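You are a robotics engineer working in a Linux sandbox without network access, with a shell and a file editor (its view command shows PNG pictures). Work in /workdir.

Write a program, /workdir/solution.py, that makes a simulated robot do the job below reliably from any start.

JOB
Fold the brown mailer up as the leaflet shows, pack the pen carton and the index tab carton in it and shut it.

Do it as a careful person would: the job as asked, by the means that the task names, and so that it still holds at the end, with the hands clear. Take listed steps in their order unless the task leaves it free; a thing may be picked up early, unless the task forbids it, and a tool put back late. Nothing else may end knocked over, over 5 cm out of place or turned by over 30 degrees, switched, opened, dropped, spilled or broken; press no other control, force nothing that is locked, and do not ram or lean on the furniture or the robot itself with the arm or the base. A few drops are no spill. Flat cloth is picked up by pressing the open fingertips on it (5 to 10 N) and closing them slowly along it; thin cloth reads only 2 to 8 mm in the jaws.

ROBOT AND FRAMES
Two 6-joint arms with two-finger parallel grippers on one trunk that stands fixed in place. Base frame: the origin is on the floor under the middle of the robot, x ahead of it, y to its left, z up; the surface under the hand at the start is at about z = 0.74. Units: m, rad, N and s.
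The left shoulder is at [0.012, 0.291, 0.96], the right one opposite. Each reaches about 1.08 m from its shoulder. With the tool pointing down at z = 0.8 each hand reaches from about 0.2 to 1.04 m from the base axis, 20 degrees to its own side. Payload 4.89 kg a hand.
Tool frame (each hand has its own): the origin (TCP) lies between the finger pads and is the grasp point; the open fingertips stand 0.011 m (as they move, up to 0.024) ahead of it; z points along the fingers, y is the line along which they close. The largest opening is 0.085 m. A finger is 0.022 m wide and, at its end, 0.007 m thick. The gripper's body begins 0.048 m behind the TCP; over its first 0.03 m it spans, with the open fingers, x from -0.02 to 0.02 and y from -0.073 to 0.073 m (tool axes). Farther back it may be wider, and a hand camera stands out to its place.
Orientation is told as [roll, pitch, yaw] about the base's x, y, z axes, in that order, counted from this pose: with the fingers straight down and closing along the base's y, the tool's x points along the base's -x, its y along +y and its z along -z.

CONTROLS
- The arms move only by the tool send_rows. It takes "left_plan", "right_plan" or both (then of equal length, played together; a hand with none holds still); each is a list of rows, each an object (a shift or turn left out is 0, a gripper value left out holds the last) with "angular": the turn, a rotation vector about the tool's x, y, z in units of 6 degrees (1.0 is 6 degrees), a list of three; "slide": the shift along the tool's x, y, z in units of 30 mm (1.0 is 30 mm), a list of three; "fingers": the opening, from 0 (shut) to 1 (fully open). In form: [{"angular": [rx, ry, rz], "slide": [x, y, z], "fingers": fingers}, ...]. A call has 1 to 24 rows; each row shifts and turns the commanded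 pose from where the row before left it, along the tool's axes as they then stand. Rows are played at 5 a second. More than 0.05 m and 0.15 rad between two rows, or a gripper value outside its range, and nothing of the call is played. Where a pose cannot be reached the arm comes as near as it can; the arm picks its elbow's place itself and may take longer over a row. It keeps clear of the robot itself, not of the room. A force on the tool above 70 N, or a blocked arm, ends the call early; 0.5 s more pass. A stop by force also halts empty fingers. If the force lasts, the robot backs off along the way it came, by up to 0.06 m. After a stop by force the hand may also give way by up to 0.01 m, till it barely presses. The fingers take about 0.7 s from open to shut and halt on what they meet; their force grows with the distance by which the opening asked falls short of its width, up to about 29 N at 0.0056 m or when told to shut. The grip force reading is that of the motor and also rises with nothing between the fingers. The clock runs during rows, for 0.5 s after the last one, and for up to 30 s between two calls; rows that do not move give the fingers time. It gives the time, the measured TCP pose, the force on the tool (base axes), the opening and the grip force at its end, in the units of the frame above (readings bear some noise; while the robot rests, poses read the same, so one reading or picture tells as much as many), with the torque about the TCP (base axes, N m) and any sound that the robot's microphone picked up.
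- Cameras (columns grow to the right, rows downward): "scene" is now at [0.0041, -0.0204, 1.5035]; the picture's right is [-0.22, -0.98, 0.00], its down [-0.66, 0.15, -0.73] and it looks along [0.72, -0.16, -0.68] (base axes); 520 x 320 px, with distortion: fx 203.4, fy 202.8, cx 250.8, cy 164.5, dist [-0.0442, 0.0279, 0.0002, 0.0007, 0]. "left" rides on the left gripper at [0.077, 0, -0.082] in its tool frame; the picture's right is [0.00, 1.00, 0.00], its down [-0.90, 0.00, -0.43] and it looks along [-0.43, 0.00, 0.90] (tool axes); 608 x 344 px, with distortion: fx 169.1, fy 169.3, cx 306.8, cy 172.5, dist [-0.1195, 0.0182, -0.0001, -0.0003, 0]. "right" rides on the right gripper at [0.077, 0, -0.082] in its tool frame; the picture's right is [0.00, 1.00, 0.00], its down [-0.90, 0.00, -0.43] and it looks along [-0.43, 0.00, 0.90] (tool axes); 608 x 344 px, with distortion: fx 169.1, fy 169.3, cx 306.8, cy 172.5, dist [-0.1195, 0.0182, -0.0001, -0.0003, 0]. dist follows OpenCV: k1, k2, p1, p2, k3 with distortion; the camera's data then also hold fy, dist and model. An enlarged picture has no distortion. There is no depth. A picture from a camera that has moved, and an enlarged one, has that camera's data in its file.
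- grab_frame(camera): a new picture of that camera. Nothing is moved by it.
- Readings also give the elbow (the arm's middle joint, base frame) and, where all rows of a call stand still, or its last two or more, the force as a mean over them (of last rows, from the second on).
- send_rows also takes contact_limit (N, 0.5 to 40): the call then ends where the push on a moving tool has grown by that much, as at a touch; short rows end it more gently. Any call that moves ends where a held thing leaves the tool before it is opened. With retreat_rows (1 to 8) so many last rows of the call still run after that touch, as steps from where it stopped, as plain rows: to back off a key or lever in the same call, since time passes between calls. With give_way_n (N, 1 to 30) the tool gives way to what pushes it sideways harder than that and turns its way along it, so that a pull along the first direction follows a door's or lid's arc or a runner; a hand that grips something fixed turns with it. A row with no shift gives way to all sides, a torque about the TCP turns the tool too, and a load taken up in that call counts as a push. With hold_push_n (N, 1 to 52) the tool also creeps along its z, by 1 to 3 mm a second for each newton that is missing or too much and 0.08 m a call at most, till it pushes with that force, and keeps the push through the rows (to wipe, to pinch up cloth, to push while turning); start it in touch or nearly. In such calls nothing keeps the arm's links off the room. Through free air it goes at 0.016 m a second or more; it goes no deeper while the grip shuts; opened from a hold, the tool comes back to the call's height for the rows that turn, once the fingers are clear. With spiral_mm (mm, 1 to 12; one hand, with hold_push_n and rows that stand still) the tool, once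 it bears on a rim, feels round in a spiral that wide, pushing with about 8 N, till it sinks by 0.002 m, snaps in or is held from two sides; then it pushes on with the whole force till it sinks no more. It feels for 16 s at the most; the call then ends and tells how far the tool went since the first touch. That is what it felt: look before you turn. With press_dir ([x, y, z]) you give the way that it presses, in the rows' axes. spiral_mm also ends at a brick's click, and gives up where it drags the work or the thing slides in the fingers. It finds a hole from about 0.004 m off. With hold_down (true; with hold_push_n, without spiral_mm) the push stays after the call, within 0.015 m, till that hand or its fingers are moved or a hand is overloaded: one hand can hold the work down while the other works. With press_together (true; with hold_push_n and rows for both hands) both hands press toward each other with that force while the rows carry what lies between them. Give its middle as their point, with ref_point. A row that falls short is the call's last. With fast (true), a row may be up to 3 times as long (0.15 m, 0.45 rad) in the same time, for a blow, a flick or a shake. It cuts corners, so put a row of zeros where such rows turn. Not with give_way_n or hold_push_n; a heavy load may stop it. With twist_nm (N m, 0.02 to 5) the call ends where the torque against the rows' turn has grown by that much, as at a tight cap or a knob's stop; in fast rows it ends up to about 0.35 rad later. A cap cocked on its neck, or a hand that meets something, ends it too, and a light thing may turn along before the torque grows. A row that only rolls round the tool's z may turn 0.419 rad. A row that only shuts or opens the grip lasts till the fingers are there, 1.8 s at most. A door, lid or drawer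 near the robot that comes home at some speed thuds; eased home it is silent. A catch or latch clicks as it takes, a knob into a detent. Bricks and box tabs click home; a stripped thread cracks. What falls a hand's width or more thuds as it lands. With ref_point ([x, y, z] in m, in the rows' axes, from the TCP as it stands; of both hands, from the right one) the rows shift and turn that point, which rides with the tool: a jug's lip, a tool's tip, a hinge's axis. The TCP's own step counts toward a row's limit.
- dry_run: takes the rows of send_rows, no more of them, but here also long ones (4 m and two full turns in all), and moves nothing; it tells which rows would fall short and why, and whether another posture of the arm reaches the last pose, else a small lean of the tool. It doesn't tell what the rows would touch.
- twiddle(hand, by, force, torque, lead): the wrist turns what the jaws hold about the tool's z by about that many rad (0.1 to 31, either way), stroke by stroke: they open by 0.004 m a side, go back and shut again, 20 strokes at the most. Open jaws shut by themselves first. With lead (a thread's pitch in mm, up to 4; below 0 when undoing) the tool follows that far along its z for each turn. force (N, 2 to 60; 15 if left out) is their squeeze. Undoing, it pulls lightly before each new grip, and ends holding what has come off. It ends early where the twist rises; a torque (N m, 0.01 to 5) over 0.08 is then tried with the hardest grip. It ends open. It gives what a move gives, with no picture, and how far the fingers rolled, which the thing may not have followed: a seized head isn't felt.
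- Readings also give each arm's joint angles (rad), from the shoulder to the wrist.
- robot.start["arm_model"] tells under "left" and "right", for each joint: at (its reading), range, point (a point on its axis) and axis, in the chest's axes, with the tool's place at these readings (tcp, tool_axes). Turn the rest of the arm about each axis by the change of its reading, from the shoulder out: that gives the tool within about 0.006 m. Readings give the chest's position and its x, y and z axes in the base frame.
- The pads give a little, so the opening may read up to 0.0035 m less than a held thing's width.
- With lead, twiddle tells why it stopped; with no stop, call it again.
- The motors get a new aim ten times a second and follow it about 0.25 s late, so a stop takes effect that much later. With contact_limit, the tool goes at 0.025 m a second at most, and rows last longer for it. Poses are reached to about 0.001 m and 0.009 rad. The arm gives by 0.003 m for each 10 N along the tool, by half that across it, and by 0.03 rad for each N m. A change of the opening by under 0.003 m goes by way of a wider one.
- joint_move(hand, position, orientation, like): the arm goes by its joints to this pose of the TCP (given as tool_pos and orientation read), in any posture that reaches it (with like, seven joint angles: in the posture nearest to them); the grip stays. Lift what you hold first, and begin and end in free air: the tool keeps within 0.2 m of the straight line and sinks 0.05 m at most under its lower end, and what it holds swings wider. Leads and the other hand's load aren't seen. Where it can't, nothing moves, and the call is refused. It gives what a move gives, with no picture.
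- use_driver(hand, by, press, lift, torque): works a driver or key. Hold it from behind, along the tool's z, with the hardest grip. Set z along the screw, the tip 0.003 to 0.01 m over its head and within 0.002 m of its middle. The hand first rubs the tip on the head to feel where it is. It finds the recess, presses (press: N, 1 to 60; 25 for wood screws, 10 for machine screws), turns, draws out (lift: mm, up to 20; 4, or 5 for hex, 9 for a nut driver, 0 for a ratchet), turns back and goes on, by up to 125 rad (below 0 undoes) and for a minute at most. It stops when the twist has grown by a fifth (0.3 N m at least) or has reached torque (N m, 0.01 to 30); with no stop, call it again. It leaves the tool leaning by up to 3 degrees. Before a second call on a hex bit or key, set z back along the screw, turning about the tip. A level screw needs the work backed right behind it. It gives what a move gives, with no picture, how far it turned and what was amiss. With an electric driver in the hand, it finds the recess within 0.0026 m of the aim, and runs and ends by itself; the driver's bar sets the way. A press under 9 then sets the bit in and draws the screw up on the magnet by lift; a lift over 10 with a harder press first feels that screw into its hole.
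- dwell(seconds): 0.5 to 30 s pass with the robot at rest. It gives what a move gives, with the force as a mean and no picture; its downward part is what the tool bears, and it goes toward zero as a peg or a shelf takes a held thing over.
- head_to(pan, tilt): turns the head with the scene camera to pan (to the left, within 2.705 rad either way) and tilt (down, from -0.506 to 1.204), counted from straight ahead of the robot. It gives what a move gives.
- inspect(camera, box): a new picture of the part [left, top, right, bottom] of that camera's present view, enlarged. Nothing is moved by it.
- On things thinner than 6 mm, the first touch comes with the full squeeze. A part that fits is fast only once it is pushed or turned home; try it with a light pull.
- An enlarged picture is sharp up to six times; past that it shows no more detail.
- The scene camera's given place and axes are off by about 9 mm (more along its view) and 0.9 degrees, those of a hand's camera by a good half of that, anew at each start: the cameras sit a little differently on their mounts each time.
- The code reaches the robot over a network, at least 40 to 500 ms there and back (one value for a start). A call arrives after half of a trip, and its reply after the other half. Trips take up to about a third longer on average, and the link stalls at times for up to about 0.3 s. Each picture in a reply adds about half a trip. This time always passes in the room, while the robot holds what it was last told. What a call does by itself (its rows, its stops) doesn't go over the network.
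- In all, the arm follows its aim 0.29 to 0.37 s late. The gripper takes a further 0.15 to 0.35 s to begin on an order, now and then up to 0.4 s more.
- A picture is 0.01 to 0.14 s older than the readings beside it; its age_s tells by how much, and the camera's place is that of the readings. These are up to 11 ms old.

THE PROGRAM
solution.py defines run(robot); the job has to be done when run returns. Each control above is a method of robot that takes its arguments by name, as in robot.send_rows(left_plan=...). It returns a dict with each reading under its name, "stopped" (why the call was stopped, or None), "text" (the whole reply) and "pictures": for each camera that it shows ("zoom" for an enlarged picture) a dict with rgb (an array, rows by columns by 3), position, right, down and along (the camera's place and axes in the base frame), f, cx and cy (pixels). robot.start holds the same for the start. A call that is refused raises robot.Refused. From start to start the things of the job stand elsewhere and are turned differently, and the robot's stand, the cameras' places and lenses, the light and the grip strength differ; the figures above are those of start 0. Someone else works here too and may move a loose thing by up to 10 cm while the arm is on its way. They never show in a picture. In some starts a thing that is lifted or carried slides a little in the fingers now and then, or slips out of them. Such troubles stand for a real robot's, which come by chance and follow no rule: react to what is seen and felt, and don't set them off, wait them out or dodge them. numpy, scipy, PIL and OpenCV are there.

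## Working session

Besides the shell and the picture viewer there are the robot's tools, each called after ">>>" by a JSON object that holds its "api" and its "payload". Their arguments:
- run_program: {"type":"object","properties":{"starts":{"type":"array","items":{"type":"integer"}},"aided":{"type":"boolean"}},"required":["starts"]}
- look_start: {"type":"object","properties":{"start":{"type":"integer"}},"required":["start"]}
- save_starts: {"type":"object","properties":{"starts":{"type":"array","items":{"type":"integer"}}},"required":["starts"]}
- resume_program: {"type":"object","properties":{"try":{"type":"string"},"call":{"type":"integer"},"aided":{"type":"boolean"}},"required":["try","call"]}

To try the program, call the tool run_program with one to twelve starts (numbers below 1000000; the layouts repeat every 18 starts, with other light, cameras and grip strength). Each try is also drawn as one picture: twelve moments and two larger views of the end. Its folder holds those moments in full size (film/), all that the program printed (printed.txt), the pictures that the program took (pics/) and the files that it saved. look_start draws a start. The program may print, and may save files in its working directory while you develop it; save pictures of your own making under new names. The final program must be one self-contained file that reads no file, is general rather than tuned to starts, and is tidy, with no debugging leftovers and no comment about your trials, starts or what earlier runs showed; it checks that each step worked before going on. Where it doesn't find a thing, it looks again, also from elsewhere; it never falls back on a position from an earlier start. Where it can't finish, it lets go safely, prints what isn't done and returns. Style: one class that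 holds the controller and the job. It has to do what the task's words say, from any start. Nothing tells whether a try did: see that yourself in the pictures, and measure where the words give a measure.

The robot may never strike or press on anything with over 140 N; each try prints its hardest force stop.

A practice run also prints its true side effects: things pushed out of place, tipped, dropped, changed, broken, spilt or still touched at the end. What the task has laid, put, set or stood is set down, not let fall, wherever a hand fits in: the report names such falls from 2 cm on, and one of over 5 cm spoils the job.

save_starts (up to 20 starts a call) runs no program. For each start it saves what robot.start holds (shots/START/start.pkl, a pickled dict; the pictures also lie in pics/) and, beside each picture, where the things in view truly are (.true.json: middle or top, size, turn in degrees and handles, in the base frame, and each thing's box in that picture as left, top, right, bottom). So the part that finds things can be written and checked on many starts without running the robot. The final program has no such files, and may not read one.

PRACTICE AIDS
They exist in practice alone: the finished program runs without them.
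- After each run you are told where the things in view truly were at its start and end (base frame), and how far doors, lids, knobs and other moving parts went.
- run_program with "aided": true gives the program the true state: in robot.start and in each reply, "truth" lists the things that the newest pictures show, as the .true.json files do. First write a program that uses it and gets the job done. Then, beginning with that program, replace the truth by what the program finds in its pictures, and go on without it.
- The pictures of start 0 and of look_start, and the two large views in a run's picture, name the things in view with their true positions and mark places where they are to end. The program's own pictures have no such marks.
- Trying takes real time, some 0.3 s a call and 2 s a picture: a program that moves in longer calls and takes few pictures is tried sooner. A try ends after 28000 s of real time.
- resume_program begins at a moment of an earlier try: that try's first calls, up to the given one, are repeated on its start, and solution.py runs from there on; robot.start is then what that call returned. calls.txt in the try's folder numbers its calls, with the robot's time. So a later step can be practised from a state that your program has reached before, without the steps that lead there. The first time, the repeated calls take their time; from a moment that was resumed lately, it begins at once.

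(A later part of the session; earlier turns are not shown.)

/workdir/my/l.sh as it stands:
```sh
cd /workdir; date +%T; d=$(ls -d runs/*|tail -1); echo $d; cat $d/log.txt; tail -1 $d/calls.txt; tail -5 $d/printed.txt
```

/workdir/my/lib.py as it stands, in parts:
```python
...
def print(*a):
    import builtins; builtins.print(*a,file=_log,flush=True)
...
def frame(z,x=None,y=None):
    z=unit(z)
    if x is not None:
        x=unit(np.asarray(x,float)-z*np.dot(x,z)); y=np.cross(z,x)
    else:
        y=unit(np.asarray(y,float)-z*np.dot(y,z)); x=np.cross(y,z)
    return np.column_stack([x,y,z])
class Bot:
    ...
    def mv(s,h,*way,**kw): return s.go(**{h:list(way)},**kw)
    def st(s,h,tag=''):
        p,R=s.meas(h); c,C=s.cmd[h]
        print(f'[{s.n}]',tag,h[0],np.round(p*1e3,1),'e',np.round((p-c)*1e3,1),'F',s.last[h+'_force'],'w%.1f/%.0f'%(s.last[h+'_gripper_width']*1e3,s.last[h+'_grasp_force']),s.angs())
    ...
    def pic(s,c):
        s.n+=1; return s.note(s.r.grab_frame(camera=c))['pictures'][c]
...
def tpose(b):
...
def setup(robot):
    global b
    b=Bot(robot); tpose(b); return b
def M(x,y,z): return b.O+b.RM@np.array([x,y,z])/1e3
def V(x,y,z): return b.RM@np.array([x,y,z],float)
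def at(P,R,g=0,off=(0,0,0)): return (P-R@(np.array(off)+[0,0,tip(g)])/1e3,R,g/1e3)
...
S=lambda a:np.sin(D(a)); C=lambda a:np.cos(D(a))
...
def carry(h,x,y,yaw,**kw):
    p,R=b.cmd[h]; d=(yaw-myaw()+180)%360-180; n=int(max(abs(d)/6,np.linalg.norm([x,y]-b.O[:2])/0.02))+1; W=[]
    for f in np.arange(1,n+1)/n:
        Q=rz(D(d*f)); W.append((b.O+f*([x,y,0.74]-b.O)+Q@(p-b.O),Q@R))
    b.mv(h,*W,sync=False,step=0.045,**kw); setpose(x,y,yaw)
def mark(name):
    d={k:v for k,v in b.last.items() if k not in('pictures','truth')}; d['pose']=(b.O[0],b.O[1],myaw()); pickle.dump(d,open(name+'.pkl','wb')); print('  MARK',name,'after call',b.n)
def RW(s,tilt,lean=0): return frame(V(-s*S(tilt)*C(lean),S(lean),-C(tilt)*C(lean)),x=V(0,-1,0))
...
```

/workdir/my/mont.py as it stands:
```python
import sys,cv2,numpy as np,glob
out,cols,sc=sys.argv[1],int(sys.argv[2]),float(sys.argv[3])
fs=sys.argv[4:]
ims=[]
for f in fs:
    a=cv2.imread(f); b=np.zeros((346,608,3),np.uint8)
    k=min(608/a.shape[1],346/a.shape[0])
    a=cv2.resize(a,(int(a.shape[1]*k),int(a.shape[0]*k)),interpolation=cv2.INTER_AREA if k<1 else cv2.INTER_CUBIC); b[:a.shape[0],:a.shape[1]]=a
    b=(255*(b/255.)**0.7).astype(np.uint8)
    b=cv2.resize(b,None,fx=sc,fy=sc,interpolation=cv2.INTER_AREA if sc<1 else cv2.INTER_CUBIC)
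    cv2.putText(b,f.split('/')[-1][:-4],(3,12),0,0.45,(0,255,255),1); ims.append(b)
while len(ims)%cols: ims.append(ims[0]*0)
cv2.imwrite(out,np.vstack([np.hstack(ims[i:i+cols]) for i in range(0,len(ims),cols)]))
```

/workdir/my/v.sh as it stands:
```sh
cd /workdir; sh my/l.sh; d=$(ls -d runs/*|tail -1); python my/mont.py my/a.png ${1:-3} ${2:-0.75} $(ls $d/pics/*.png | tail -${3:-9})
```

View /workdir/my/scenes0.png

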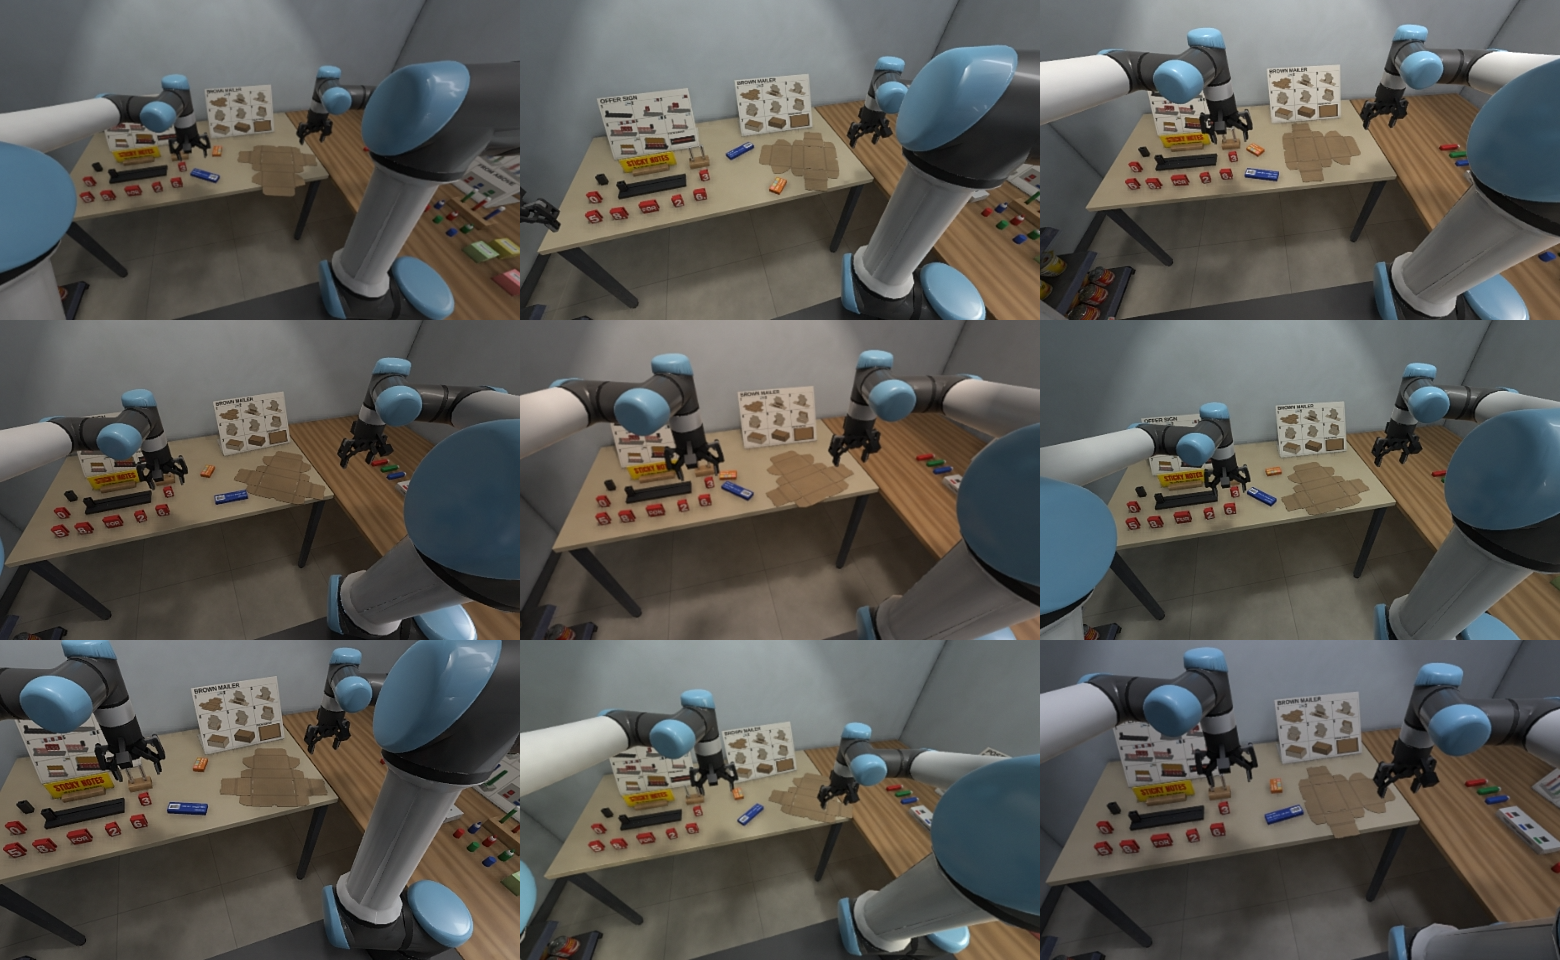

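View /workdir/my/scenes1.png

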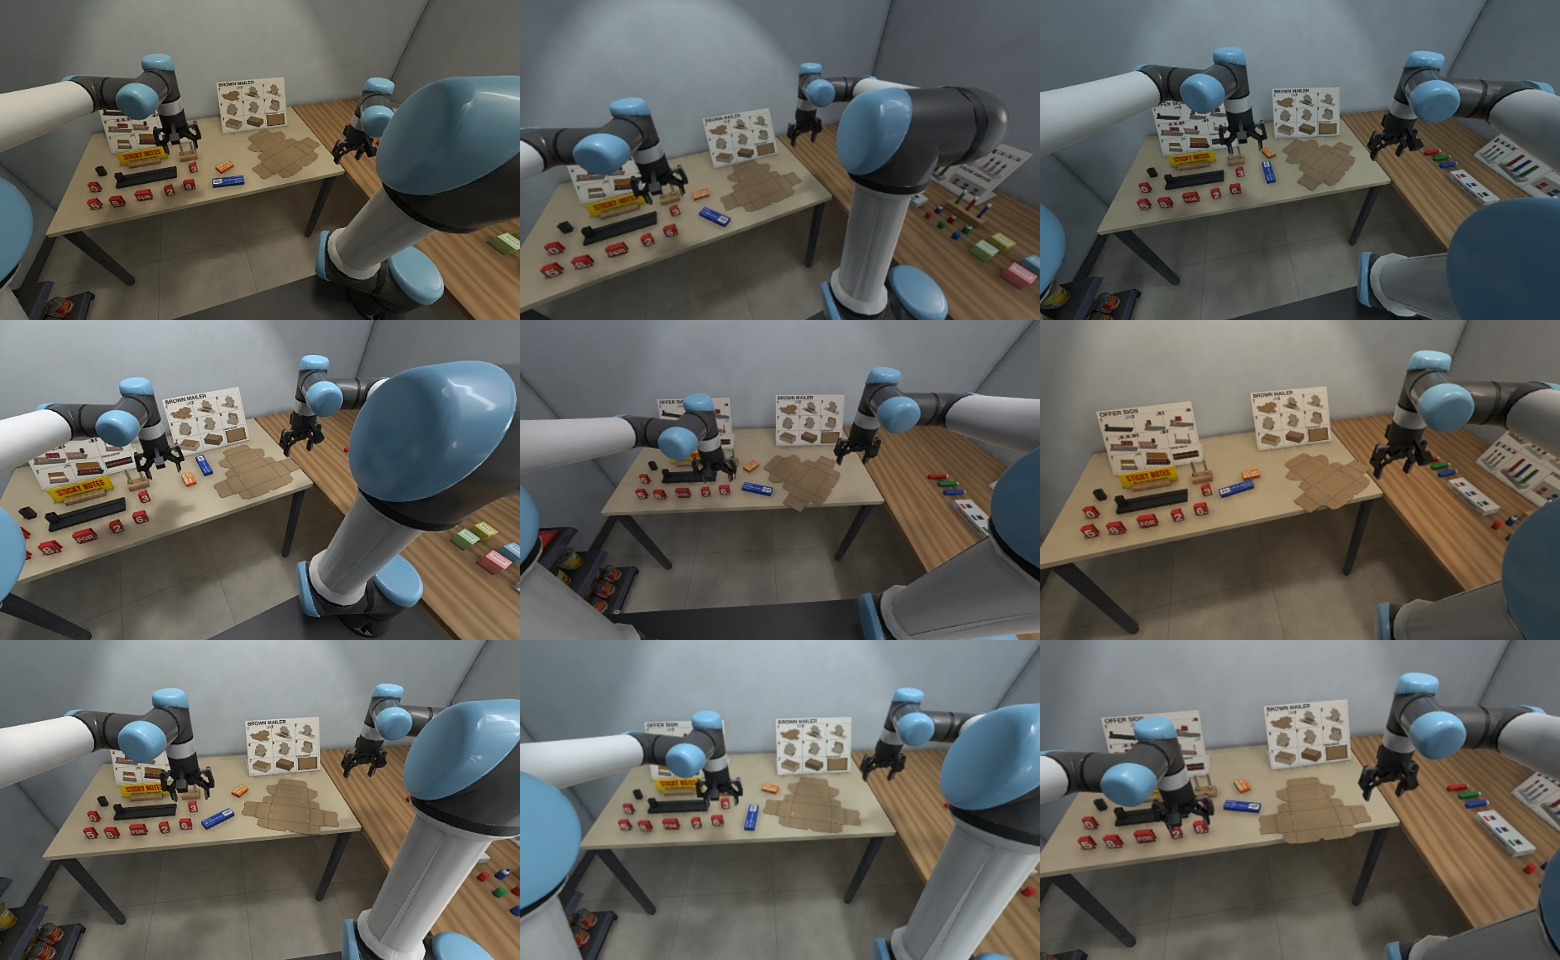

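View /workdir/runs/026_start5/film.png

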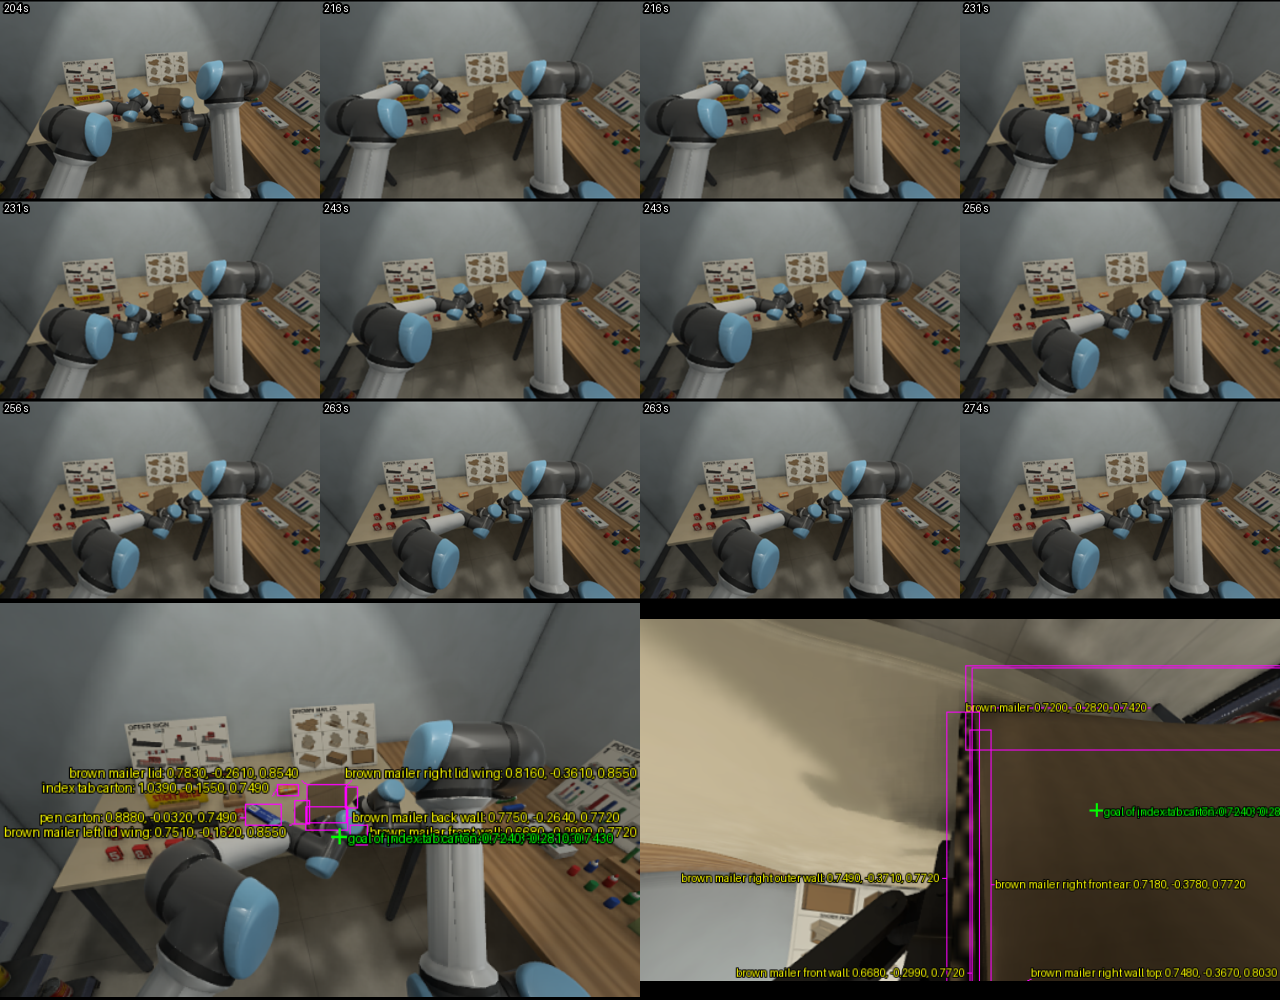

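```bash
cd /workdir; cat runs/026_start5/log.txt; python -c "
import json
d=json.load(open('shots/5/pics/000_scene.true.json'))
print(d.keys())
for k,v in d.items():
    if isinstance(v,list):
        for t in v: print(t)
    else: print(k,v)
"
```

```text
  pose [ 720.2 -282.2  740. ] -71.8 tilt 0
[1] 4 l [ 703.1 -193.2  775.4] e [0. 0. 4.] F [-2.6, 2.6, 10.6] w9.0/36 low=90 row=90 riw=99 rbe=90 lbe=90 rwt=81 rfe=90 bw=84 fw=88
[2] 8 l [ 703.1 -193.3  775.4] e [ 0.  -0.1  8. ] F [-1.3, 2.7, 17.0] w9.0/36 low=90 row=90 riw=99 rbe=90 lbe=90 rwt=81 rfe=90 bw=84 fw=88
[3] 12 l [ 703.  -193.3  775.3] e [-0.1 -0.1 11.9] F [-1.6, 4.8, 24.6] w9.5/36 low=90 row=90 riw=99 rbe=90 lbe=90 rwt=81 rfe=90 bw=84 fw=88
[4] 16 l [ 703.  -193.4  775.2] e [-0.1 -0.2 15.8] F [-2.2, 7.2, 31.5] w9.5/36 low=90 row=90 riw=99 rbe=90 lbe=90 rwt=81 rfe=90 bw=84 fw=88
[5] 20 l [ 703.1 -193.6  774.9] e [ 0.  -0.4 19.5] F [-3.3, 8.0, 38.1] w9.5/36 low=90 row=90 riw=99 rbe=90 lbe=90 rwt=81 rfe=90 bw=84 fw=88
  TEXT ['heard: click, click']
[6] 24 l [ 703.  -193.6  774.2] e [-0.1 -0.4 22.8] F [-4.4, 8.8, 42.1] w9.5/36 low=90 row=90 riw=99 rbe=90 lbe=90 rwt=81 rfe=90 bw=84 fw=88
[7]  l [ 702.9 -192.8  774.1] e [-0.2  0.4 -1.3] F [-0.2, -1.9, 1.1] w9.5/35 low=90 row=90 riw=99 rbe=90 lbe=89 rwt=81 rfe=90 bw=84 fw=88
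  MARK tray after call 7
dict_keys(['time_s', 'things'])
time_s 0.0
{'name': 'brown mailer', 'centre': [0.814, -0.382, 0.741], 'size': [0.186, 0.108, 0.003], 'yaw': -82.0, 'tilt': 0, 'foot_top_z': [0.74, 0.743], 'box': [265, 163, 309, 186]}
{'name': 'pen carton', 'centre': [0.851, -0.066, 0.749], 'size': [0.15, 0.045, 0.018], 'yaw': 43.0, 'tilt': 0, 'foot_top_z': [0.74, 0.758], 'box': [207, 167, 236, 186]}
{'name': 'brown mailer inside', 'top': [0.818, -0.382, 0.743], 'size': [0.142, 0.081], 'yaw': -82.0}
{'name': 'index tab carton', 'centre': [1.039, -0.155, 0.749], 'size': [0.08, 0.05, 0.018], 'yaw': -86.0, 'tilt': 0, 'foot_top_z': [0.74, 0.758], 'box': [225, 147, 242, 156]}
{'name': 'figure six block', 'centre': [0.78, 0.082, 0.765], 'size': [0.049, 0.022, 0.05], 'yaw': -93.0, 'tilt': 0, 'foot_top_z': [0.74, 0.79], 'box': [183, 182, 196, 195]}
{'name': 'figure two block', 'centre': [0.77, 0.172, 0.765], 'size': [0.039, 0.022, 0.05], 'yaw': -84.0, 'tilt': 0, 'foot_top_z': [0.74, 0.79], 'box': [164, 187, 175, 200]}
{'name': 'figure three block', 'centre': [0.89, 0.057, 0.765], 'size': [0.039, 0.022, 0.05], 'yaw': -85.0, 'tilt': 0, 'foot_top_z': [0.74, 0.79], 'box': [190, 166, 199, 178]}
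{'name': 'word block', 'centre': [0.77, 0.282, 0.765], 'size': [0.063, 0.022, 0.05], 'yaw': -92.0, 'tilt': 0, 'foot_top_z': [0.74, 0.79], 'box': [133, 190, 152, 204]}
{'name': 'brown mailer left inner wall', 'centre': [0.787, -0.193, 0.741], 'handles': [[0.784, -0.171, 0.741]], 'moves': 'turns', 'axis': [0.99, 0.14, 0.0], 'pivot': [0.791, -0.223, 0.741], 'now': 0.0, 'shut_open': [90.0, 0.0], 'box': [241, 175, 260, 191]}
{'name': 'brown mailer right front ear', 'centre': [0.747, -0.506, 0.741], 'handles': [[0.753, -0.524, 0.741]], 'moves': 'turns', 'axis': [-0.99, -0.14, 0.0], 'pivot': [0.742, -0.483, 0.741], 'now': -0.0, 'shut_open': [90.0, 0.0], 'box': [309, 175, 322, 184]}
{'name': 'brown mailer front wall', 'centre': [0.73, -0.394, 0.741], 'moves': 'turns', 'axis': [-0.14, 0.99, 0.0], 'pivot': [0.76, -0.39, 0.741], 'now': 0.0, 'shut_open': [90.0, 0.0], 'box': [274, 176, 315, 194]}
{'name': 'brown mailer left wall top', 'centre': [0.792, -0.226, 0.741], 'moves': 'turns', 'axis': [0.99, 0.14, 0.0], 'pivot': [0.792, -0.23, 0.741], 'now': 0.0, 'shut_open': [90.0, 0.0], 'box': [252, 174, 262, 189]}
{'name': 'grooved post', 'centre': [1.0, 0.049, 0.798], 'size': [0.014, 0.014, 0.105], 'yaw': -180.0, 'tilt': 0, 'foot_top_z': [0.746, 0.851]}
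{'name': 'grooved post', 'centre': [1.0, 0.101, 0.798], 'size': [0.014, 0.014, 0.105], 'yaw': -180.0, 'tilt': 0, 'foot_top_z': [0.746, 0.851]}
{'name': 'sign foot', 'centre': [0.9, 0.28, 0.771], 'size': [0.278, 0.072, 0.062], 'yaw': -90.0, 'tilt': 0, 'foot_top_z': [0.74, 0.802], 'box': [114, 170, 178, 190]}
{'name': 'brown mailer left front ear', 'centre': [0.715, -0.281, 0.741], 'handles': [[0.717, -0.263, 0.741]], 'moves': 'turns', 'axis': [0.99, 0.14, 0.0], 'pivot': [0.717, -0.305, 0.741], 'now': -0.0, 'shut_open': [90.0, 0.0], 'box': [265, 186, 280, 195]}
```

```bash
cd /workdir; cat >> my/lib.py <<'E'

LID=[84.,84.]
def L(X,t,n):
    w,f=LID; return M(X,53.9+60.8*C(w)+t*C(f)-n*S(f),1.5+60.8*S(w)+t*S(f)+n*C(f))
def LV(X,t,n): f=LID[1]; return V(X,t*C(f)-n*S(f),t*S(f)+n*C(f))
def wingpose(s,u,n,g,t=55,tilt=50):
    R=frame(LV(-s*S(tilt),-C(tilt),0),x=LV(0,1,0))
    p,R,gg=at(L(s*(82.5+u),t,n-g/2),R,g,(11,0,0)); return p,R,(gg if g>3 else 0)
def tuckpose(X,u,n,g,tilt=0,s=1):
    R=frame(LV(-s*S(tilt),-C(tilt),0),x=LV(-s,0,0))
    p,R,gg=at(L(X,104.7+u,n-g/2),R,g,(-11,0,0)); return p,R,(gg if g>3 else 0)
E
cat > my/e14.py <<'E'
def run(robot):
    b=setup(robot); h='left'
    p,R=b.cmd[h]
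    b.mv(h,(None,None,.04),wait=2); b.mv(h,(p-R[:,2]*.09,),at(M(-200,0,150),RW(-1,45),40))
    carry('right',.75,-.28,-90); b.pic('scene'); b.pic(h); tpose(b); b.st('right')
    b.mv(h,wingpose(-1,70,20,40,t=60),wingpose(-1,-20,20,40,t=35)); b.pic(h)
    b.mv(h,wingpose(-1,-30,1.5,3,t=35),wait=4,sync=False); b.st(h)
    h='right'; p,R=b.cmd[h]
    b.mv(h,(None,None,.04),wait=2); b.mv(h,(p-R[:,2]*.09,),at(M(190,0,200),RW(1,25),40),tuckpose(170,40,-32,40,15),tuckpose(35,32,-32,40,15)); b.pic(h); b.st(h); mark('t0')
    T=lambda u,n,g=40:tuckpose(35,u,n,g,15)
    for A in ((0,15,30,45),(60,75,90)):
        b.mv(h,*[T(32*C(a),32*S(a)) for a in A],sync=False,step=.012); b.pic(h); b.st(h,A[-1])
    b.mv(h,T(-22,32),sync=False,step=.012); b.pic(h); b.st(h)
    b.mv(h,T(-30,17,20),wait=3,sync=False,step=.012); b.pic(h); b.st(h)
    b.mv(h,T(-34,7,9),wait=3,sync=False,step=.012); b.pic(h); b.st(h)
    b.mv(h,T(-34,3,3),wait=3,sync=False,step=.012); b.pic(h); b.st(h)
    b.mv(h,T(-25,35,50),wait=2,sync=False,step=.005); b.mv(h,T(20,35,50)); b.pic(h); b.st(h); mark('t1')
E
cat my/lib.py my/e14.py > solution.py; python my/fake.py runs/026*/tray.pkl
```

```text
call 3 right ['table 3.5'] ["carry('right',.75,-.28,-90); b.pic('scene'); b.pic(h); tpose(b); b.st("]
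fake ok: calls 27 time 30
```

```bash
cd /workdir; python - <<'E'
s=open('my/lib.py').read()
s=s.replace("""x=LV(-s,0,0))
    p,R,gg=at(L(X,104.7+u,n-g/2),R,g,(-11,0,0))""","""x=LV(s,0,0))
    p,R,gg=at(L(X,104.7+u,n-g/2),R,g,(11,0,0))""")
open('my/lib.py','w').write(s)
E
cat my/lib.py my/e14.py > solution.py; python my/fake.py runs/026*/tray.pkl; tail -12 my/lib.py; ls runs | tail -3
```

```text
call 3 right ['table 3.5'] ["carry('right',.75,-.28,-90); b.pic('scene'); b.pic(h); tpose(b); b.st("]
fake ok: calls 27 time 30
    b.mv(h,Q(8),sync=False,step=.006); b.mv(h,(None,None,0),wait=2,sync=False); b.st(h)

LID=[84.,84.]
def L(X,t,n):
    w,f=LID; return M(X,53.9+60.8*C(w)+t*C(f)-n*S(f),1.5+60.8*S(w)+t*S(f)+n*C(f))
def LV(X,t,n): f=LID[1]; return V(X,t*C(f)-n*S(f),t*S(f)+n*C(f))
def wingpose(s,u,n,g,t=55,tilt=50):
    R=frame(LV(-s*S(tilt),-C(tilt),0),x=LV(0,1,0))
    p,R,gg=at(L(s*(82.5+u),t,n-g/2),R,g,(11,0,0)); return p,R,(gg if g>3 else 0)
def tuckpose(X,u,n,g,tilt=0,s=1):
    R=frame(LV(-s*S(tilt),-C(tilt),0),x=LV(s,0,0))
    p,R,gg=at(L(X,104.7+u,n-g/2),R,g,(11,0,0)); return p,R,(gg if g>3 else 0)
024_start5
025_start5
026_start5
```

>>> {"api": "resume_program", "payload": {"try": "026_start5", "call": 150, "aided": true}}

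```text
start 5: the program ran to its end; ended at 318 s after 27 calls; force stops 0; side effects: order box lid is still touched; order box flap is still touched; order box left dust is still touched; picture: runs/027_start5/film.png
truly, at the start (base frame, m): brown mailer middle [0.814, -0.382, 0.741], turned -82.0 degrees; pen carton middle [0.851, -0.066, 0.749], turned 43.0 degrees; brown mailer inside top [0.818, -0.382, 0.743], turned -82.0 degrees; index tab carton middle [1.039, -0.155, 0.749], turned -86.0 degrees; figure six block middle [0.78, 0.082, 0.765], turned -93.0 degrees; figure two block middle [0.77, 0.172, 0.765], turned -84.0 degrees; figure three block middle [0.89, 0.057, 0.765], turned -85.0 degrees; word block middle [0.77, 0.282, 0.765], turned -92.0 degrees; brown mailer left inner wall middle [0.787, -0.193, 0.741], turned to 0.0 degrees (shut 90.0, open 0.0); brown mailer right front ear middle [0.747, -0.506, 0.741], turned to -0.0 degrees (shut 90.0, open 0.0); brown mailer front wall middle [0.73, -0.394, 0.741], turned to 0.0 degrees (shut 90.0, open 0.0); brown mailer left wall top middle [0.792, -0.226, 0.741], turned to 0.0 degrees (shut 90.0, open 0.0); grooved post middle [1.0, 0.049, 0.798], turned -180.0 degrees; grooved post middle [1.0, 0.101, 0.798], turned -180.0 degrees; sign foot middle [0.9, 0.28, 0.771], turned -90.0 degrees; brown mailer left front ear middle [0.715, -0.281, 0.741], turned to -0.0 degrees (shut 90.0, open 0.0)
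truly, at the end (base frame, m): brown mailer middle [0.725, -0.302, 0.762], turned -93.0 degrees; pen carton middle [0.888, -0.032, 0.749], turned 39.0 degrees; brown mailer inside top [0.73, -0.302, 0.762], turned -93.0 degrees; index tab carton middle [1.039, -0.155, 0.749], turned -86.0 degrees; brown mailer left lid wing middle [0.812, -0.202, 0.848], turned to 2.5 degrees (shut 90.0, open 0.0); brown mailer tuck flap middle [0.795, -0.306, 0.92], turned to 49.3 degrees (shut 90.0, open 0.0); brown mailer left wall top middle [0.753, -0.213, 0.819], turned to 81.0 degrees (shut 90.0, open 0.0); brown mailer left outer wall middle [0.742, -0.209, 0.79], turned to 89.6 degrees (shut 90.0, open 0.0); brown mailer lid middle [0.808, -0.306, 0.848], turned to 20.6 degrees (shut 90.0, open 0.0); brown mailer back wall middle [0.789, -0.305, 0.769], turned to 85.8 degrees (shut 90.0, open 0.0); brown mailer right lid wing middle [0.803, -0.411, 0.848], turned to 0.5 degrees (shut 90.0, open 0.0); brown mailer front wall middle [0.686, -0.3, 0.811], turned to 87.4 degrees (shut 90.0, open 0.0); brown mailer right wall top middle [0.744, -0.393, 0.819], turned to 79.0 degrees (shut 90.0, open 0.0); brown mailer right inner wall middle [0.733, -0.389, 0.792], turned to 100.2 degrees (shut 90.0, open 0.0); brown mailer right back ear middle [0.762, -0.394, 0.778], turned to 89.5 degrees (shut 90.0, open 0.0); brown mailer right outer wall middle [0.732, -0.396, 0.79], turned to 89.6 degrees (shut 90.0, open 0.0)
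truly, parts that move: brown mailer left inner wall turns from 90 (shut) to 0 (open) degrees: 0 at the start, 0 to 0 on the way, 0 at the end; brown mailer right front ear turns from 90 (shut) to 0 (open) degrees: -0 at the start, -0 to 91 on the way, 89.5 at the end; brown mailer front wall turns from 90 (shut) to 0 (open) degrees: 0 at the start, 0 to 87.6 on the way, 87.4 at the end; brown mailer left wall top turns from 90 (shut) to 0 (open) degrees: 0 at the start, 0 to 81.7 on the way, 81 at the end; brown mailer left front ear turns from 90 (shut) to 0 (open) degrees: -0 at the start, -0 to 89.5 on the way, 89.5 at the end; brown mailer left outer wall turns from 90 (shut) to 0 (open) degrees: 90 at the start, 89.6 to 90 on the way, 89.6 at the end; brown mailer right outer wall turns from 90 (shut) to 0 (open) degrees: 90 at the start, 89.6 to 90.5 on the way, 89.6 at the end; brown mailer right inner wall turns from 90 (shut) to 0 (open) degrees: 99.3 at the start, 98.4 to 100.2 on the way, 100.2 at the end
```

```bash
cd /workdir; sh my/v.sh 3 0.75 12
```

```text
14:25:46
runs/027_start5
  pose [ 720.  -282.2  740. ] -71.8 tilt 0
  pose [ 749.8 -279.4  740. ] -89.7 tilt 0
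[5]  r [ 764.7 -369.7  769.7] e [ 0.2  0.4 -0.1] F [-0.2, -0.1, 3.2] w8.9/36 low=90 row=90 riw=99 lwt=81 rwt=81 lfe=90 rfe=90 bw=84 fw=88
  OFF left 8.6 call 6
[8]  l [ 819.5 -194.   848.2] e [5.5 7.1 4.5] F [7.6, 30.4, 15.4] w3.2/31 low=90 row=90 riw=99 lwt=81 rwt=81 lfe=90 rfe=90 llw=2 bw=84 fw=88 rbe=90
  OFF right 5.4 call 11
[12]  r [ 880.9 -304.5  954.3] e [0. 0. 0.] F [-1.0, 0.5, 0.4] w40.5/0 low=90 row=90 riw=100 lwt=81 rwt=79 lfe=90 rfe=91 llw=3 bw=86 fw=88 l=14 rbe=90
  MARK t0 after call 12
[14] 45 r [ 824.  -309.9  955.6] e [ 0.5 -0.8  2.5] F [2.7, 1.6, 3.3] w40.5/0 low=90 row=90 riw=100 lwt=81 rwt=79 lfe=90 rfe=91 llw=4 bw=86 fw=88 l=16 tf=27 rbe=90
[16] 90 r [ 812.4 -310.2  934.9] e [ 0.6 -1.   3.3] F [1.8, -0.4, 6.5] w42.2/0 low=90 row=90 riw=100 lwt=81 rwt=79 lfe=90 rfe=91 llw=4 bw=86 fw=88 l=16 tf=44 rbe=90
[18]  r [ 809.9 -310.6  913.4] e [ 0.4 -1.4  3.7] F [-2.0, 0.1, 7.6] w44.4/3 low=90 row=90 riw=100 lwt=81 rwt=79 lfe=90 rfe=91 bw=86 fw=88 l=28 tf=61 rbe=90
[20]  r [ 814.6 -311.8  908.2] e [ 0.8 -2.2  5.4] F [0.6, -2.5, 11.1] w26.8/9 low=90 row=90 riw=100 lwt=81 rwt=79 lfe=90 rfe=91 bw=86 fw=88 l=31 tf=72 rbe=90
[22]  r [ 818.4 -311.8  905.8] e [ 0.5 -2.2  7.3] F [-0.7, -1.3, 12.8] w26.8/23 low=90 row=90 riw=100 lwt=81 rwt=79 lfe=90 rfe=90 bw=86 fw=88 l=34 tf=73 rbe=90
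[24]  r [ 819.5 -311.4  905.1] e [ 0.7 -1.8  6.8] F [-0.7, -2.3, 13.7] w26.8/23 low=90 row=90 riw=100 lwt=81 rwt=79 lfe=90 rfe=90 bw=86 fw=87 l=34 tf=73 rbe=90
[27]  r [ 816.  -308.6  949.9] e [0. 0. 0.] F [0.7, -0.3, 0.3] w51.4/0 low=90 row=90 riw=100 lwt=81 rwt=79 lfe=90 rfe=90 llw=3 bw=86 fw=87 l=21 tf=48 rbe=90
  MARK t1 after call 27
177 317.2 s grab_frame
```

View /workdir/my/a.png

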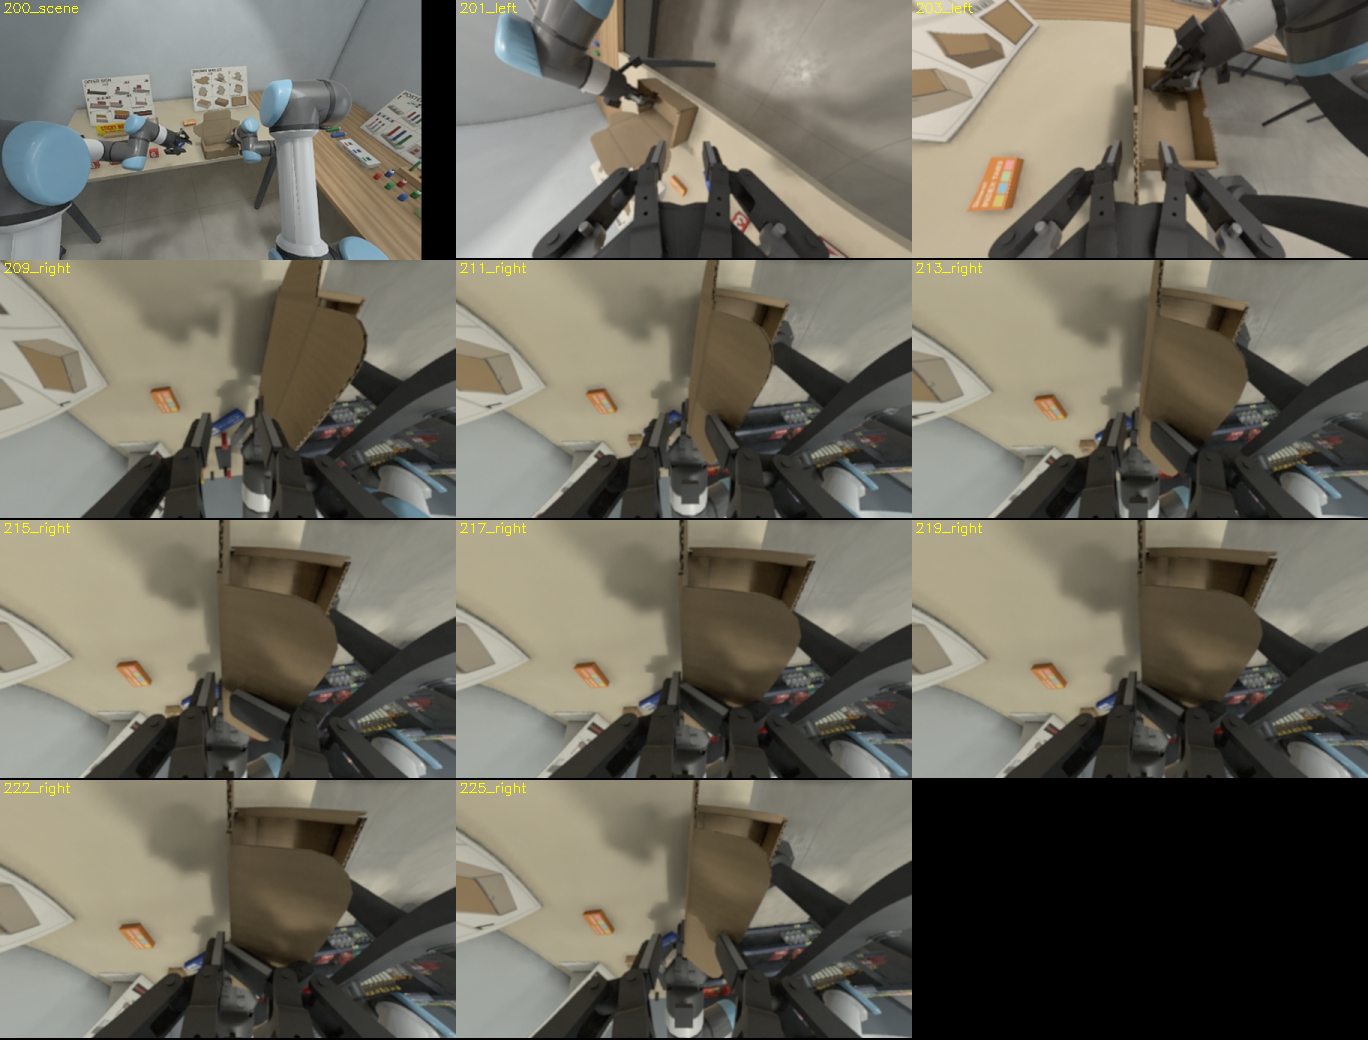

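```bash
cd /workdir; cat >> my/lib.py <<'E'
def wing(s,dbg=True):
    h='right' if s>0 else 'left'; W=lambda u,n,g=0,**k:wingpose(s,u,n,g,**k)
    def sw(a,r=34): return W(r*C(a)+1.5*S(a),r*S(a)-(1.5+6.5*np.sign(C(a)))*abs(C(a))**.5)
    b.mv(h,W(75,-30),W(34,-30))
    for A in ((0,15,30,45),(60,75,90,105)):
        b.mv(h,*[sw(a) for a in A],sync=False,step=.015); b.pic(h); b.st(h,A[-1])
    b.mv(h,W(32,36),W(32,40,56),wait=2,sync=False); b.pic(h); b.st(h)
    b.mv(h,W(0,38,56),W(-20,30,46),sync=False,step=.008); b.pic(h); b.st(h)
    b.mv(h,W(-28,22,30),wait=2,sync=False,step=.004); b.pic(h); b.st(h)
    b.mv(h,W(-34,12,14),wait=2,sync=False,step=.004); b.pic(h); b.st(h)
    b.mv(h,W(-36,3,3),wait=3,sync=False,step=.004); b.pic(h); b.st(h)
def unwing(s):
    h='right' if s>0 else 'left'
    b.mv(h,wingpose(s,-30,38,56),wait=1,sync=False,step=.003); b.mv(h,wingpose(s,30,38,56),step=.015); b.pic(h); b.st(h)
E
cat > my/e15.py <<'E'
def run(robot):
    b=setup(robot); h='left'
    wing(-1); mark('w1')
    h='right'; p,R=b.cmd[h]
    b.mv(h,(None,None,.04),wait=2); b.mv(h,(p-R[:,2]*.07,),at(M(190,0,130),RW(1,45),0))
    wing(1); unwing(1); mark('w2')
E
cat my/lib.py my/e15.py > solution.py; sed -n 150,158p runs/027*/calls.txt
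python - <<'E'
import pickle,numpy as np
d=pickle.load(open('/workdir/runs/026_start5/tray.pkl','rb')); d['pose']=(.75,-.28,-90); pickle.dump(d,open('/tmp/s.pkl','wb'))
E
python my/fake.py /tmp/s.pkl
```

```text
150 273.7 s send_rows
151 275.9 s send_rows
152 279.1 s send_rows
153 280.8 s send_rows
154 281.2 s grab_frame
155 281.6 s grab_frame
156 285.7 s send_rows
157 286.1 s grab_frame
158 288.2 s send_rows
fake ok: calls 35 time 38
```

>>> {"api": "resume_program", "payload": {"try": "027_start5", "call": 155, "aided": true}}

```text
start 5: the program crashed; ended at 307 s after 17 calls; force stops 0; side effects: order box lid is still touched; order box left dust is still touched; order box right side is still touched; order box right inner is still touched; picture: runs/028_start5/film.png
truly, at the start (base frame, m): brown mailer middle [0.814, -0.382, 0.741], turned -82.0 degrees; pen carton middle [0.851, -0.066, 0.749], turned 43.0 degrees; brown mailer inside top [0.818, -0.382, 0.743], turned -82.0 degrees; index tab carton middle [1.039, -0.155, 0.749], turned -86.0 degrees; figure six block middle [0.78, 0.082, 0.765], turned -93.0 degrees; figure two block middle [0.77, 0.172, 0.765], turned -84.0 degrees; figure three block middle [0.89, 0.057, 0.765], turned -85.0 degrees; word block middle [0.77, 0.282, 0.765], turned -92.0 degrees; brown mailer left inner wall middle [0.787, -0.193, 0.741], turned to 0.0 degrees (shut 90.0, open 0.0); brown mailer right front ear middle [0.747, -0.506, 0.741], turned to -0.0 degrees (shut 90.0, open 0.0); brown mailer front wall middle [0.73, -0.394, 0.741], turned to 0.0 degrees (shut 90.0, open 0.0); brown mailer left wall top middle [0.792, -0.226, 0.741], turned to 0.0 degrees (shut 90.0, open 0.0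); grooved post middle [1.0, 0.049, 0.798], turned -180.0 degrees; grooved post middle [1.0, 0.101, 0.798], turned -180.0 degrees; sign foot middle [0.9, 0.28, 0.771], turned -90.0 degrees; brown mailer left front ear middle [0.715, -0.281, 0.741], turned to -0.0 degrees (shut 90.0, open 0.0)
truly, at the end (base frame, m): brown mailer middle [0.736, -0.284, 0.742], turned -102.0 degrees; pen carton middle [0.888, -0.032, 0.749], turned 39.0 degrees; brown mailer inside top [0.74, -0.285, 0.743], turned -102.0 degrees; index tab carton middle [1.039, -0.155, 0.749], turned -86.0 degrees; brown mailer left lid wing middle [0.817, -0.196, 0.856], turned to 14.8 degrees (shut 90.0, open 0.0); brown mailer right wall top middle [0.717, -0.372, 0.803], turned to 79.6 degrees (shut 90.0, open 0.0); brown mailer right back ear middle [0.75, -0.379, 0.773], turned to 90.9 degrees (shut 90.0, open 0.0); brown mailer right inner wall middle [0.718, -0.368, 0.774], turned to 99.9 degrees (shut 90.0, open 0.0); brown mailer right outer wall middle [0.716, -0.375, 0.772], turned to 90.5 degrees (shut 90.0, open 0.0); brown mailer right lid wing middle [0.779, -0.401, 0.854], turned to 0.5 degrees (shut 90.0, open 0.0); brown mailer right front ear middle [0.686, -0.365, 0.772], turned to 90.9 degrees (shut 90.0, open 0.0); brown mailer left wall top middle [0.754, -0.196, 0.804], turned to 81.0 degrees (shut 90.0, open 0.0); brown mailer left back ear middle [0.787, -0.203, 0.774], turned to 89.4 degrees (shut 90.0, open 0.0); brown mailer lid middle [0.801, -0.299, 0.855], turned to 0.3 degrees (shut 90.0, open 0.0); brown mailer back wall middle [0.792, -0.296, 0.772], turned to 83.2 degrees (shut 90.0, open 0.0); brown mailer left inner wall middle [0.753, -0.2, 0.775], turned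 to 98.2 degrees (shut 90.0, open 0.0)
truly, parts that move: brown mailer left inner wall turns from 90 (shut) to 0 (open) degrees: 0 at the start, 0 to 98.2 on the way, 98.2 at the end; brown mailer right front ear turns from 90 (shut) to 0 (open) degrees: -0 at the start, -0 to 91.1 on the way, 90.9 at the end; brown mailer front wall turns from 90 (shut) to 0 (open) degrees: 0 at the start, 0 to 87.6 on the way, 87.5 at the end; brown mailer left wall top turns from 90 (shut) to 0 (open) degrees: 0 at the start, 0 to 81.7 on the way, 81 at the end; brown mailer left front ear turns from 90 (shut) to 0 (open) degrees: -0 at the start, -0 to 89.5 on the way, 89.5 at the end; brown mailer left outer wall turns from 90 (shut) to 0 (open) degrees: 89.6 at the start, 89.6 to 89.6 on the way, 89.6 at the end; brown mailer right outer wall turns from 90 (shut) to 0 (open) degrees: 90 at the start, 90 to 90.5 on the way, 90.5 at the end; brown mailer right inner wall turns from 90 (shut) to 0 (open) degrees: 99.3 at the start, 99.1 to 99.9 on the way, 99.9 at the end
Traceback (most recent call last):
  File "solution.py", line 215, in run
    b.mv(h,(None,None,.04),wait=2); b.mv(h,(p-R[:,2]*.07,),at(M(190,0,130),RW(1,45),0))
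                                    ~~~~^^^^^^^^^^^^^^^^^^^^^^^^^^^^^^^^^^^^^^^^^^^^^^^
  File "solution.py", line 71, in mv
    def mv(s,h,*way,**kw): return s.go(**{h:list(way)},**kw)
                                  ~~~~^^^^^^^^^^^^^^^^^^^^^^
  File "solution.py", line 58, in go
    if 'contact_limit' not in kw: raise RuntimeError(s.last['stopped'])
                                  ^^^^^^^^^^^^^^^^^^^^^^^^^^^^^^^^^^^^^
RuntimeError: stopped in row 4 (left hand): the held thing left the tool; the commanded pose is now the measured one
```

```bash
cd /workdir; sh my/v.sh 4 0.6 15
```

```text
14:29:01
runs/028_start5
  pose [ 749.8 -279.4  740. ] -89.7 tilt 0
[3] 45 l [ 799.1 -146.3  864.7] e [ 0.5 -0.1 -0.6] F [1.3, 1.4, -0.6] w0.0/27 row=90 riw=99 rwt=81 rfe=90 bw=84 fw=88 l=6 lwt=81 low=90 llw=33
[5] 105 l [ 781.2 -178.9  866.7] e [ 0.4 -0.1 -0.5] F [0.3, 2.8, -1.0] w0.0/27 row=90 riw=99 rwt=81 rfe=90 bw=84 fw=88 l=4 lwt=81 low=90 llw=103 rbe=90
[7]  l [ 803.3 -143.   861.4] e [-0.3 -0.5 -0.7] F [0.4, 0.8, 0.2] w56.8/0 row=90 riw=99 rwt=81 rfe=90 bw=84 fw=88 lwt=81 low=90 llw=52 rbe=90
[9]  l [ 809.3 -193.4  863.6] e [ 0.4 -0.3  0.9] F [-2.6, 1.7, 1.4] w46.6/1 row=90 riw=99 rwt=81 rfe=90 bw=83 fw=88 l=-6 lwt=81 low=90 llw=55 rbe=90
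[11]  l [ 812.3 -196.1  866.1] e [3.2 3.5 2.2] F [1.5, 10.0, 5.9] w39.4/20 row=90 riw=99 rwt=81 rfe=90 bw=83 fw=88 l=-5 lwt=81 low=90 llw=46 rbe=90
[13]  l [ 814.6 -199.6  867.8] e [3.4 5.4 3.6] F [1.5, 13.7, 6.4] w39.4/19 row=90 riw=99 rwt=81 rfe=90 bw=83 fw=88 l=-4 lwt=81 low=90 llw=47 rbe=90
[15]  l [ 817.7 -201.4  868. ] e [3.1 5.7 4.2] F [-0.1, 15.1, 6.6] w38.8/19 row=90 riw=99 rwt=81 rfe=90 bw=83 fw=88 l=-4 lwt=81 low=90 llw=48 rbe=90
  MARK w1 after call 15
172 306.5 s send_rows
                                  ~~~~^^^^^^^^^^^^^^^^^^^^^^
  File "solution.py", line 58, in go
    if 'contact_limit' not in kw: raise RuntimeError(s.last['stopped'])
                                  ^^^^^^^^^^^^^^^^^^^^^^^^^^^^^^^^^^^^^
RuntimeError: stopped in row 4 (left hand): the held thing left the tool; the commanded pose is now the measured one
```

View /workdir/my/a.png

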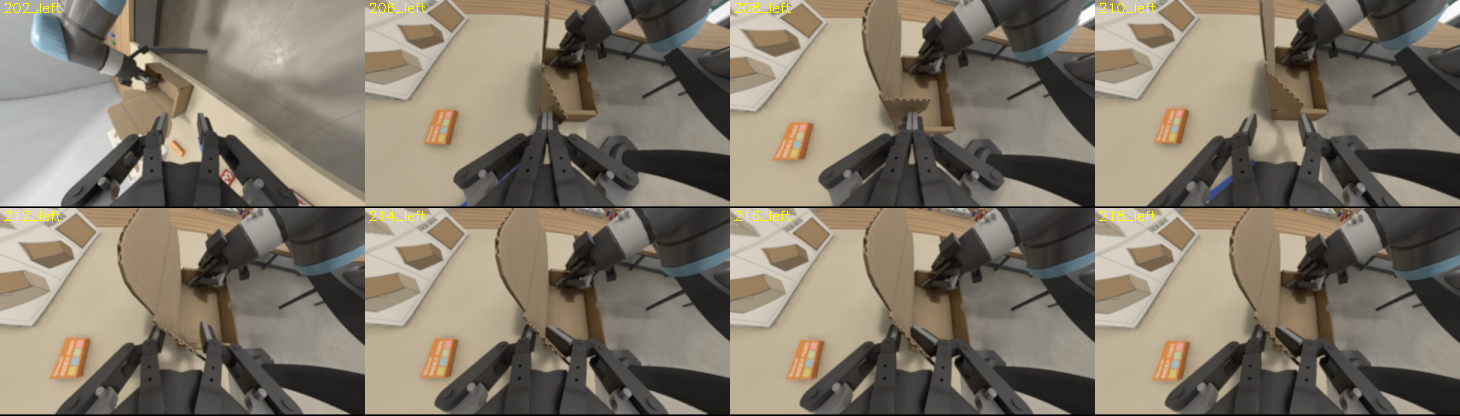

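```bash
cd /workdir; python - <<'E'
s=open('my/lib.py').read()
s=s.replace("b.mv(h,W(32,36),W(32,40,56),wait=2,sync=False)","b.mv(h,W(32,20),W(34,29,44),wait=2,sync=False)").replace("W(0,38,56),W(-20,30,46)","W(0,29,44),W(-20,29,44)")
open('my/lib.py','w').write(s)
E
cat my/lib.py my/e15.py > solution.py;python my/fake.py /tmp/s.pkl
```

```text
fake ok: calls 35 time 38
```

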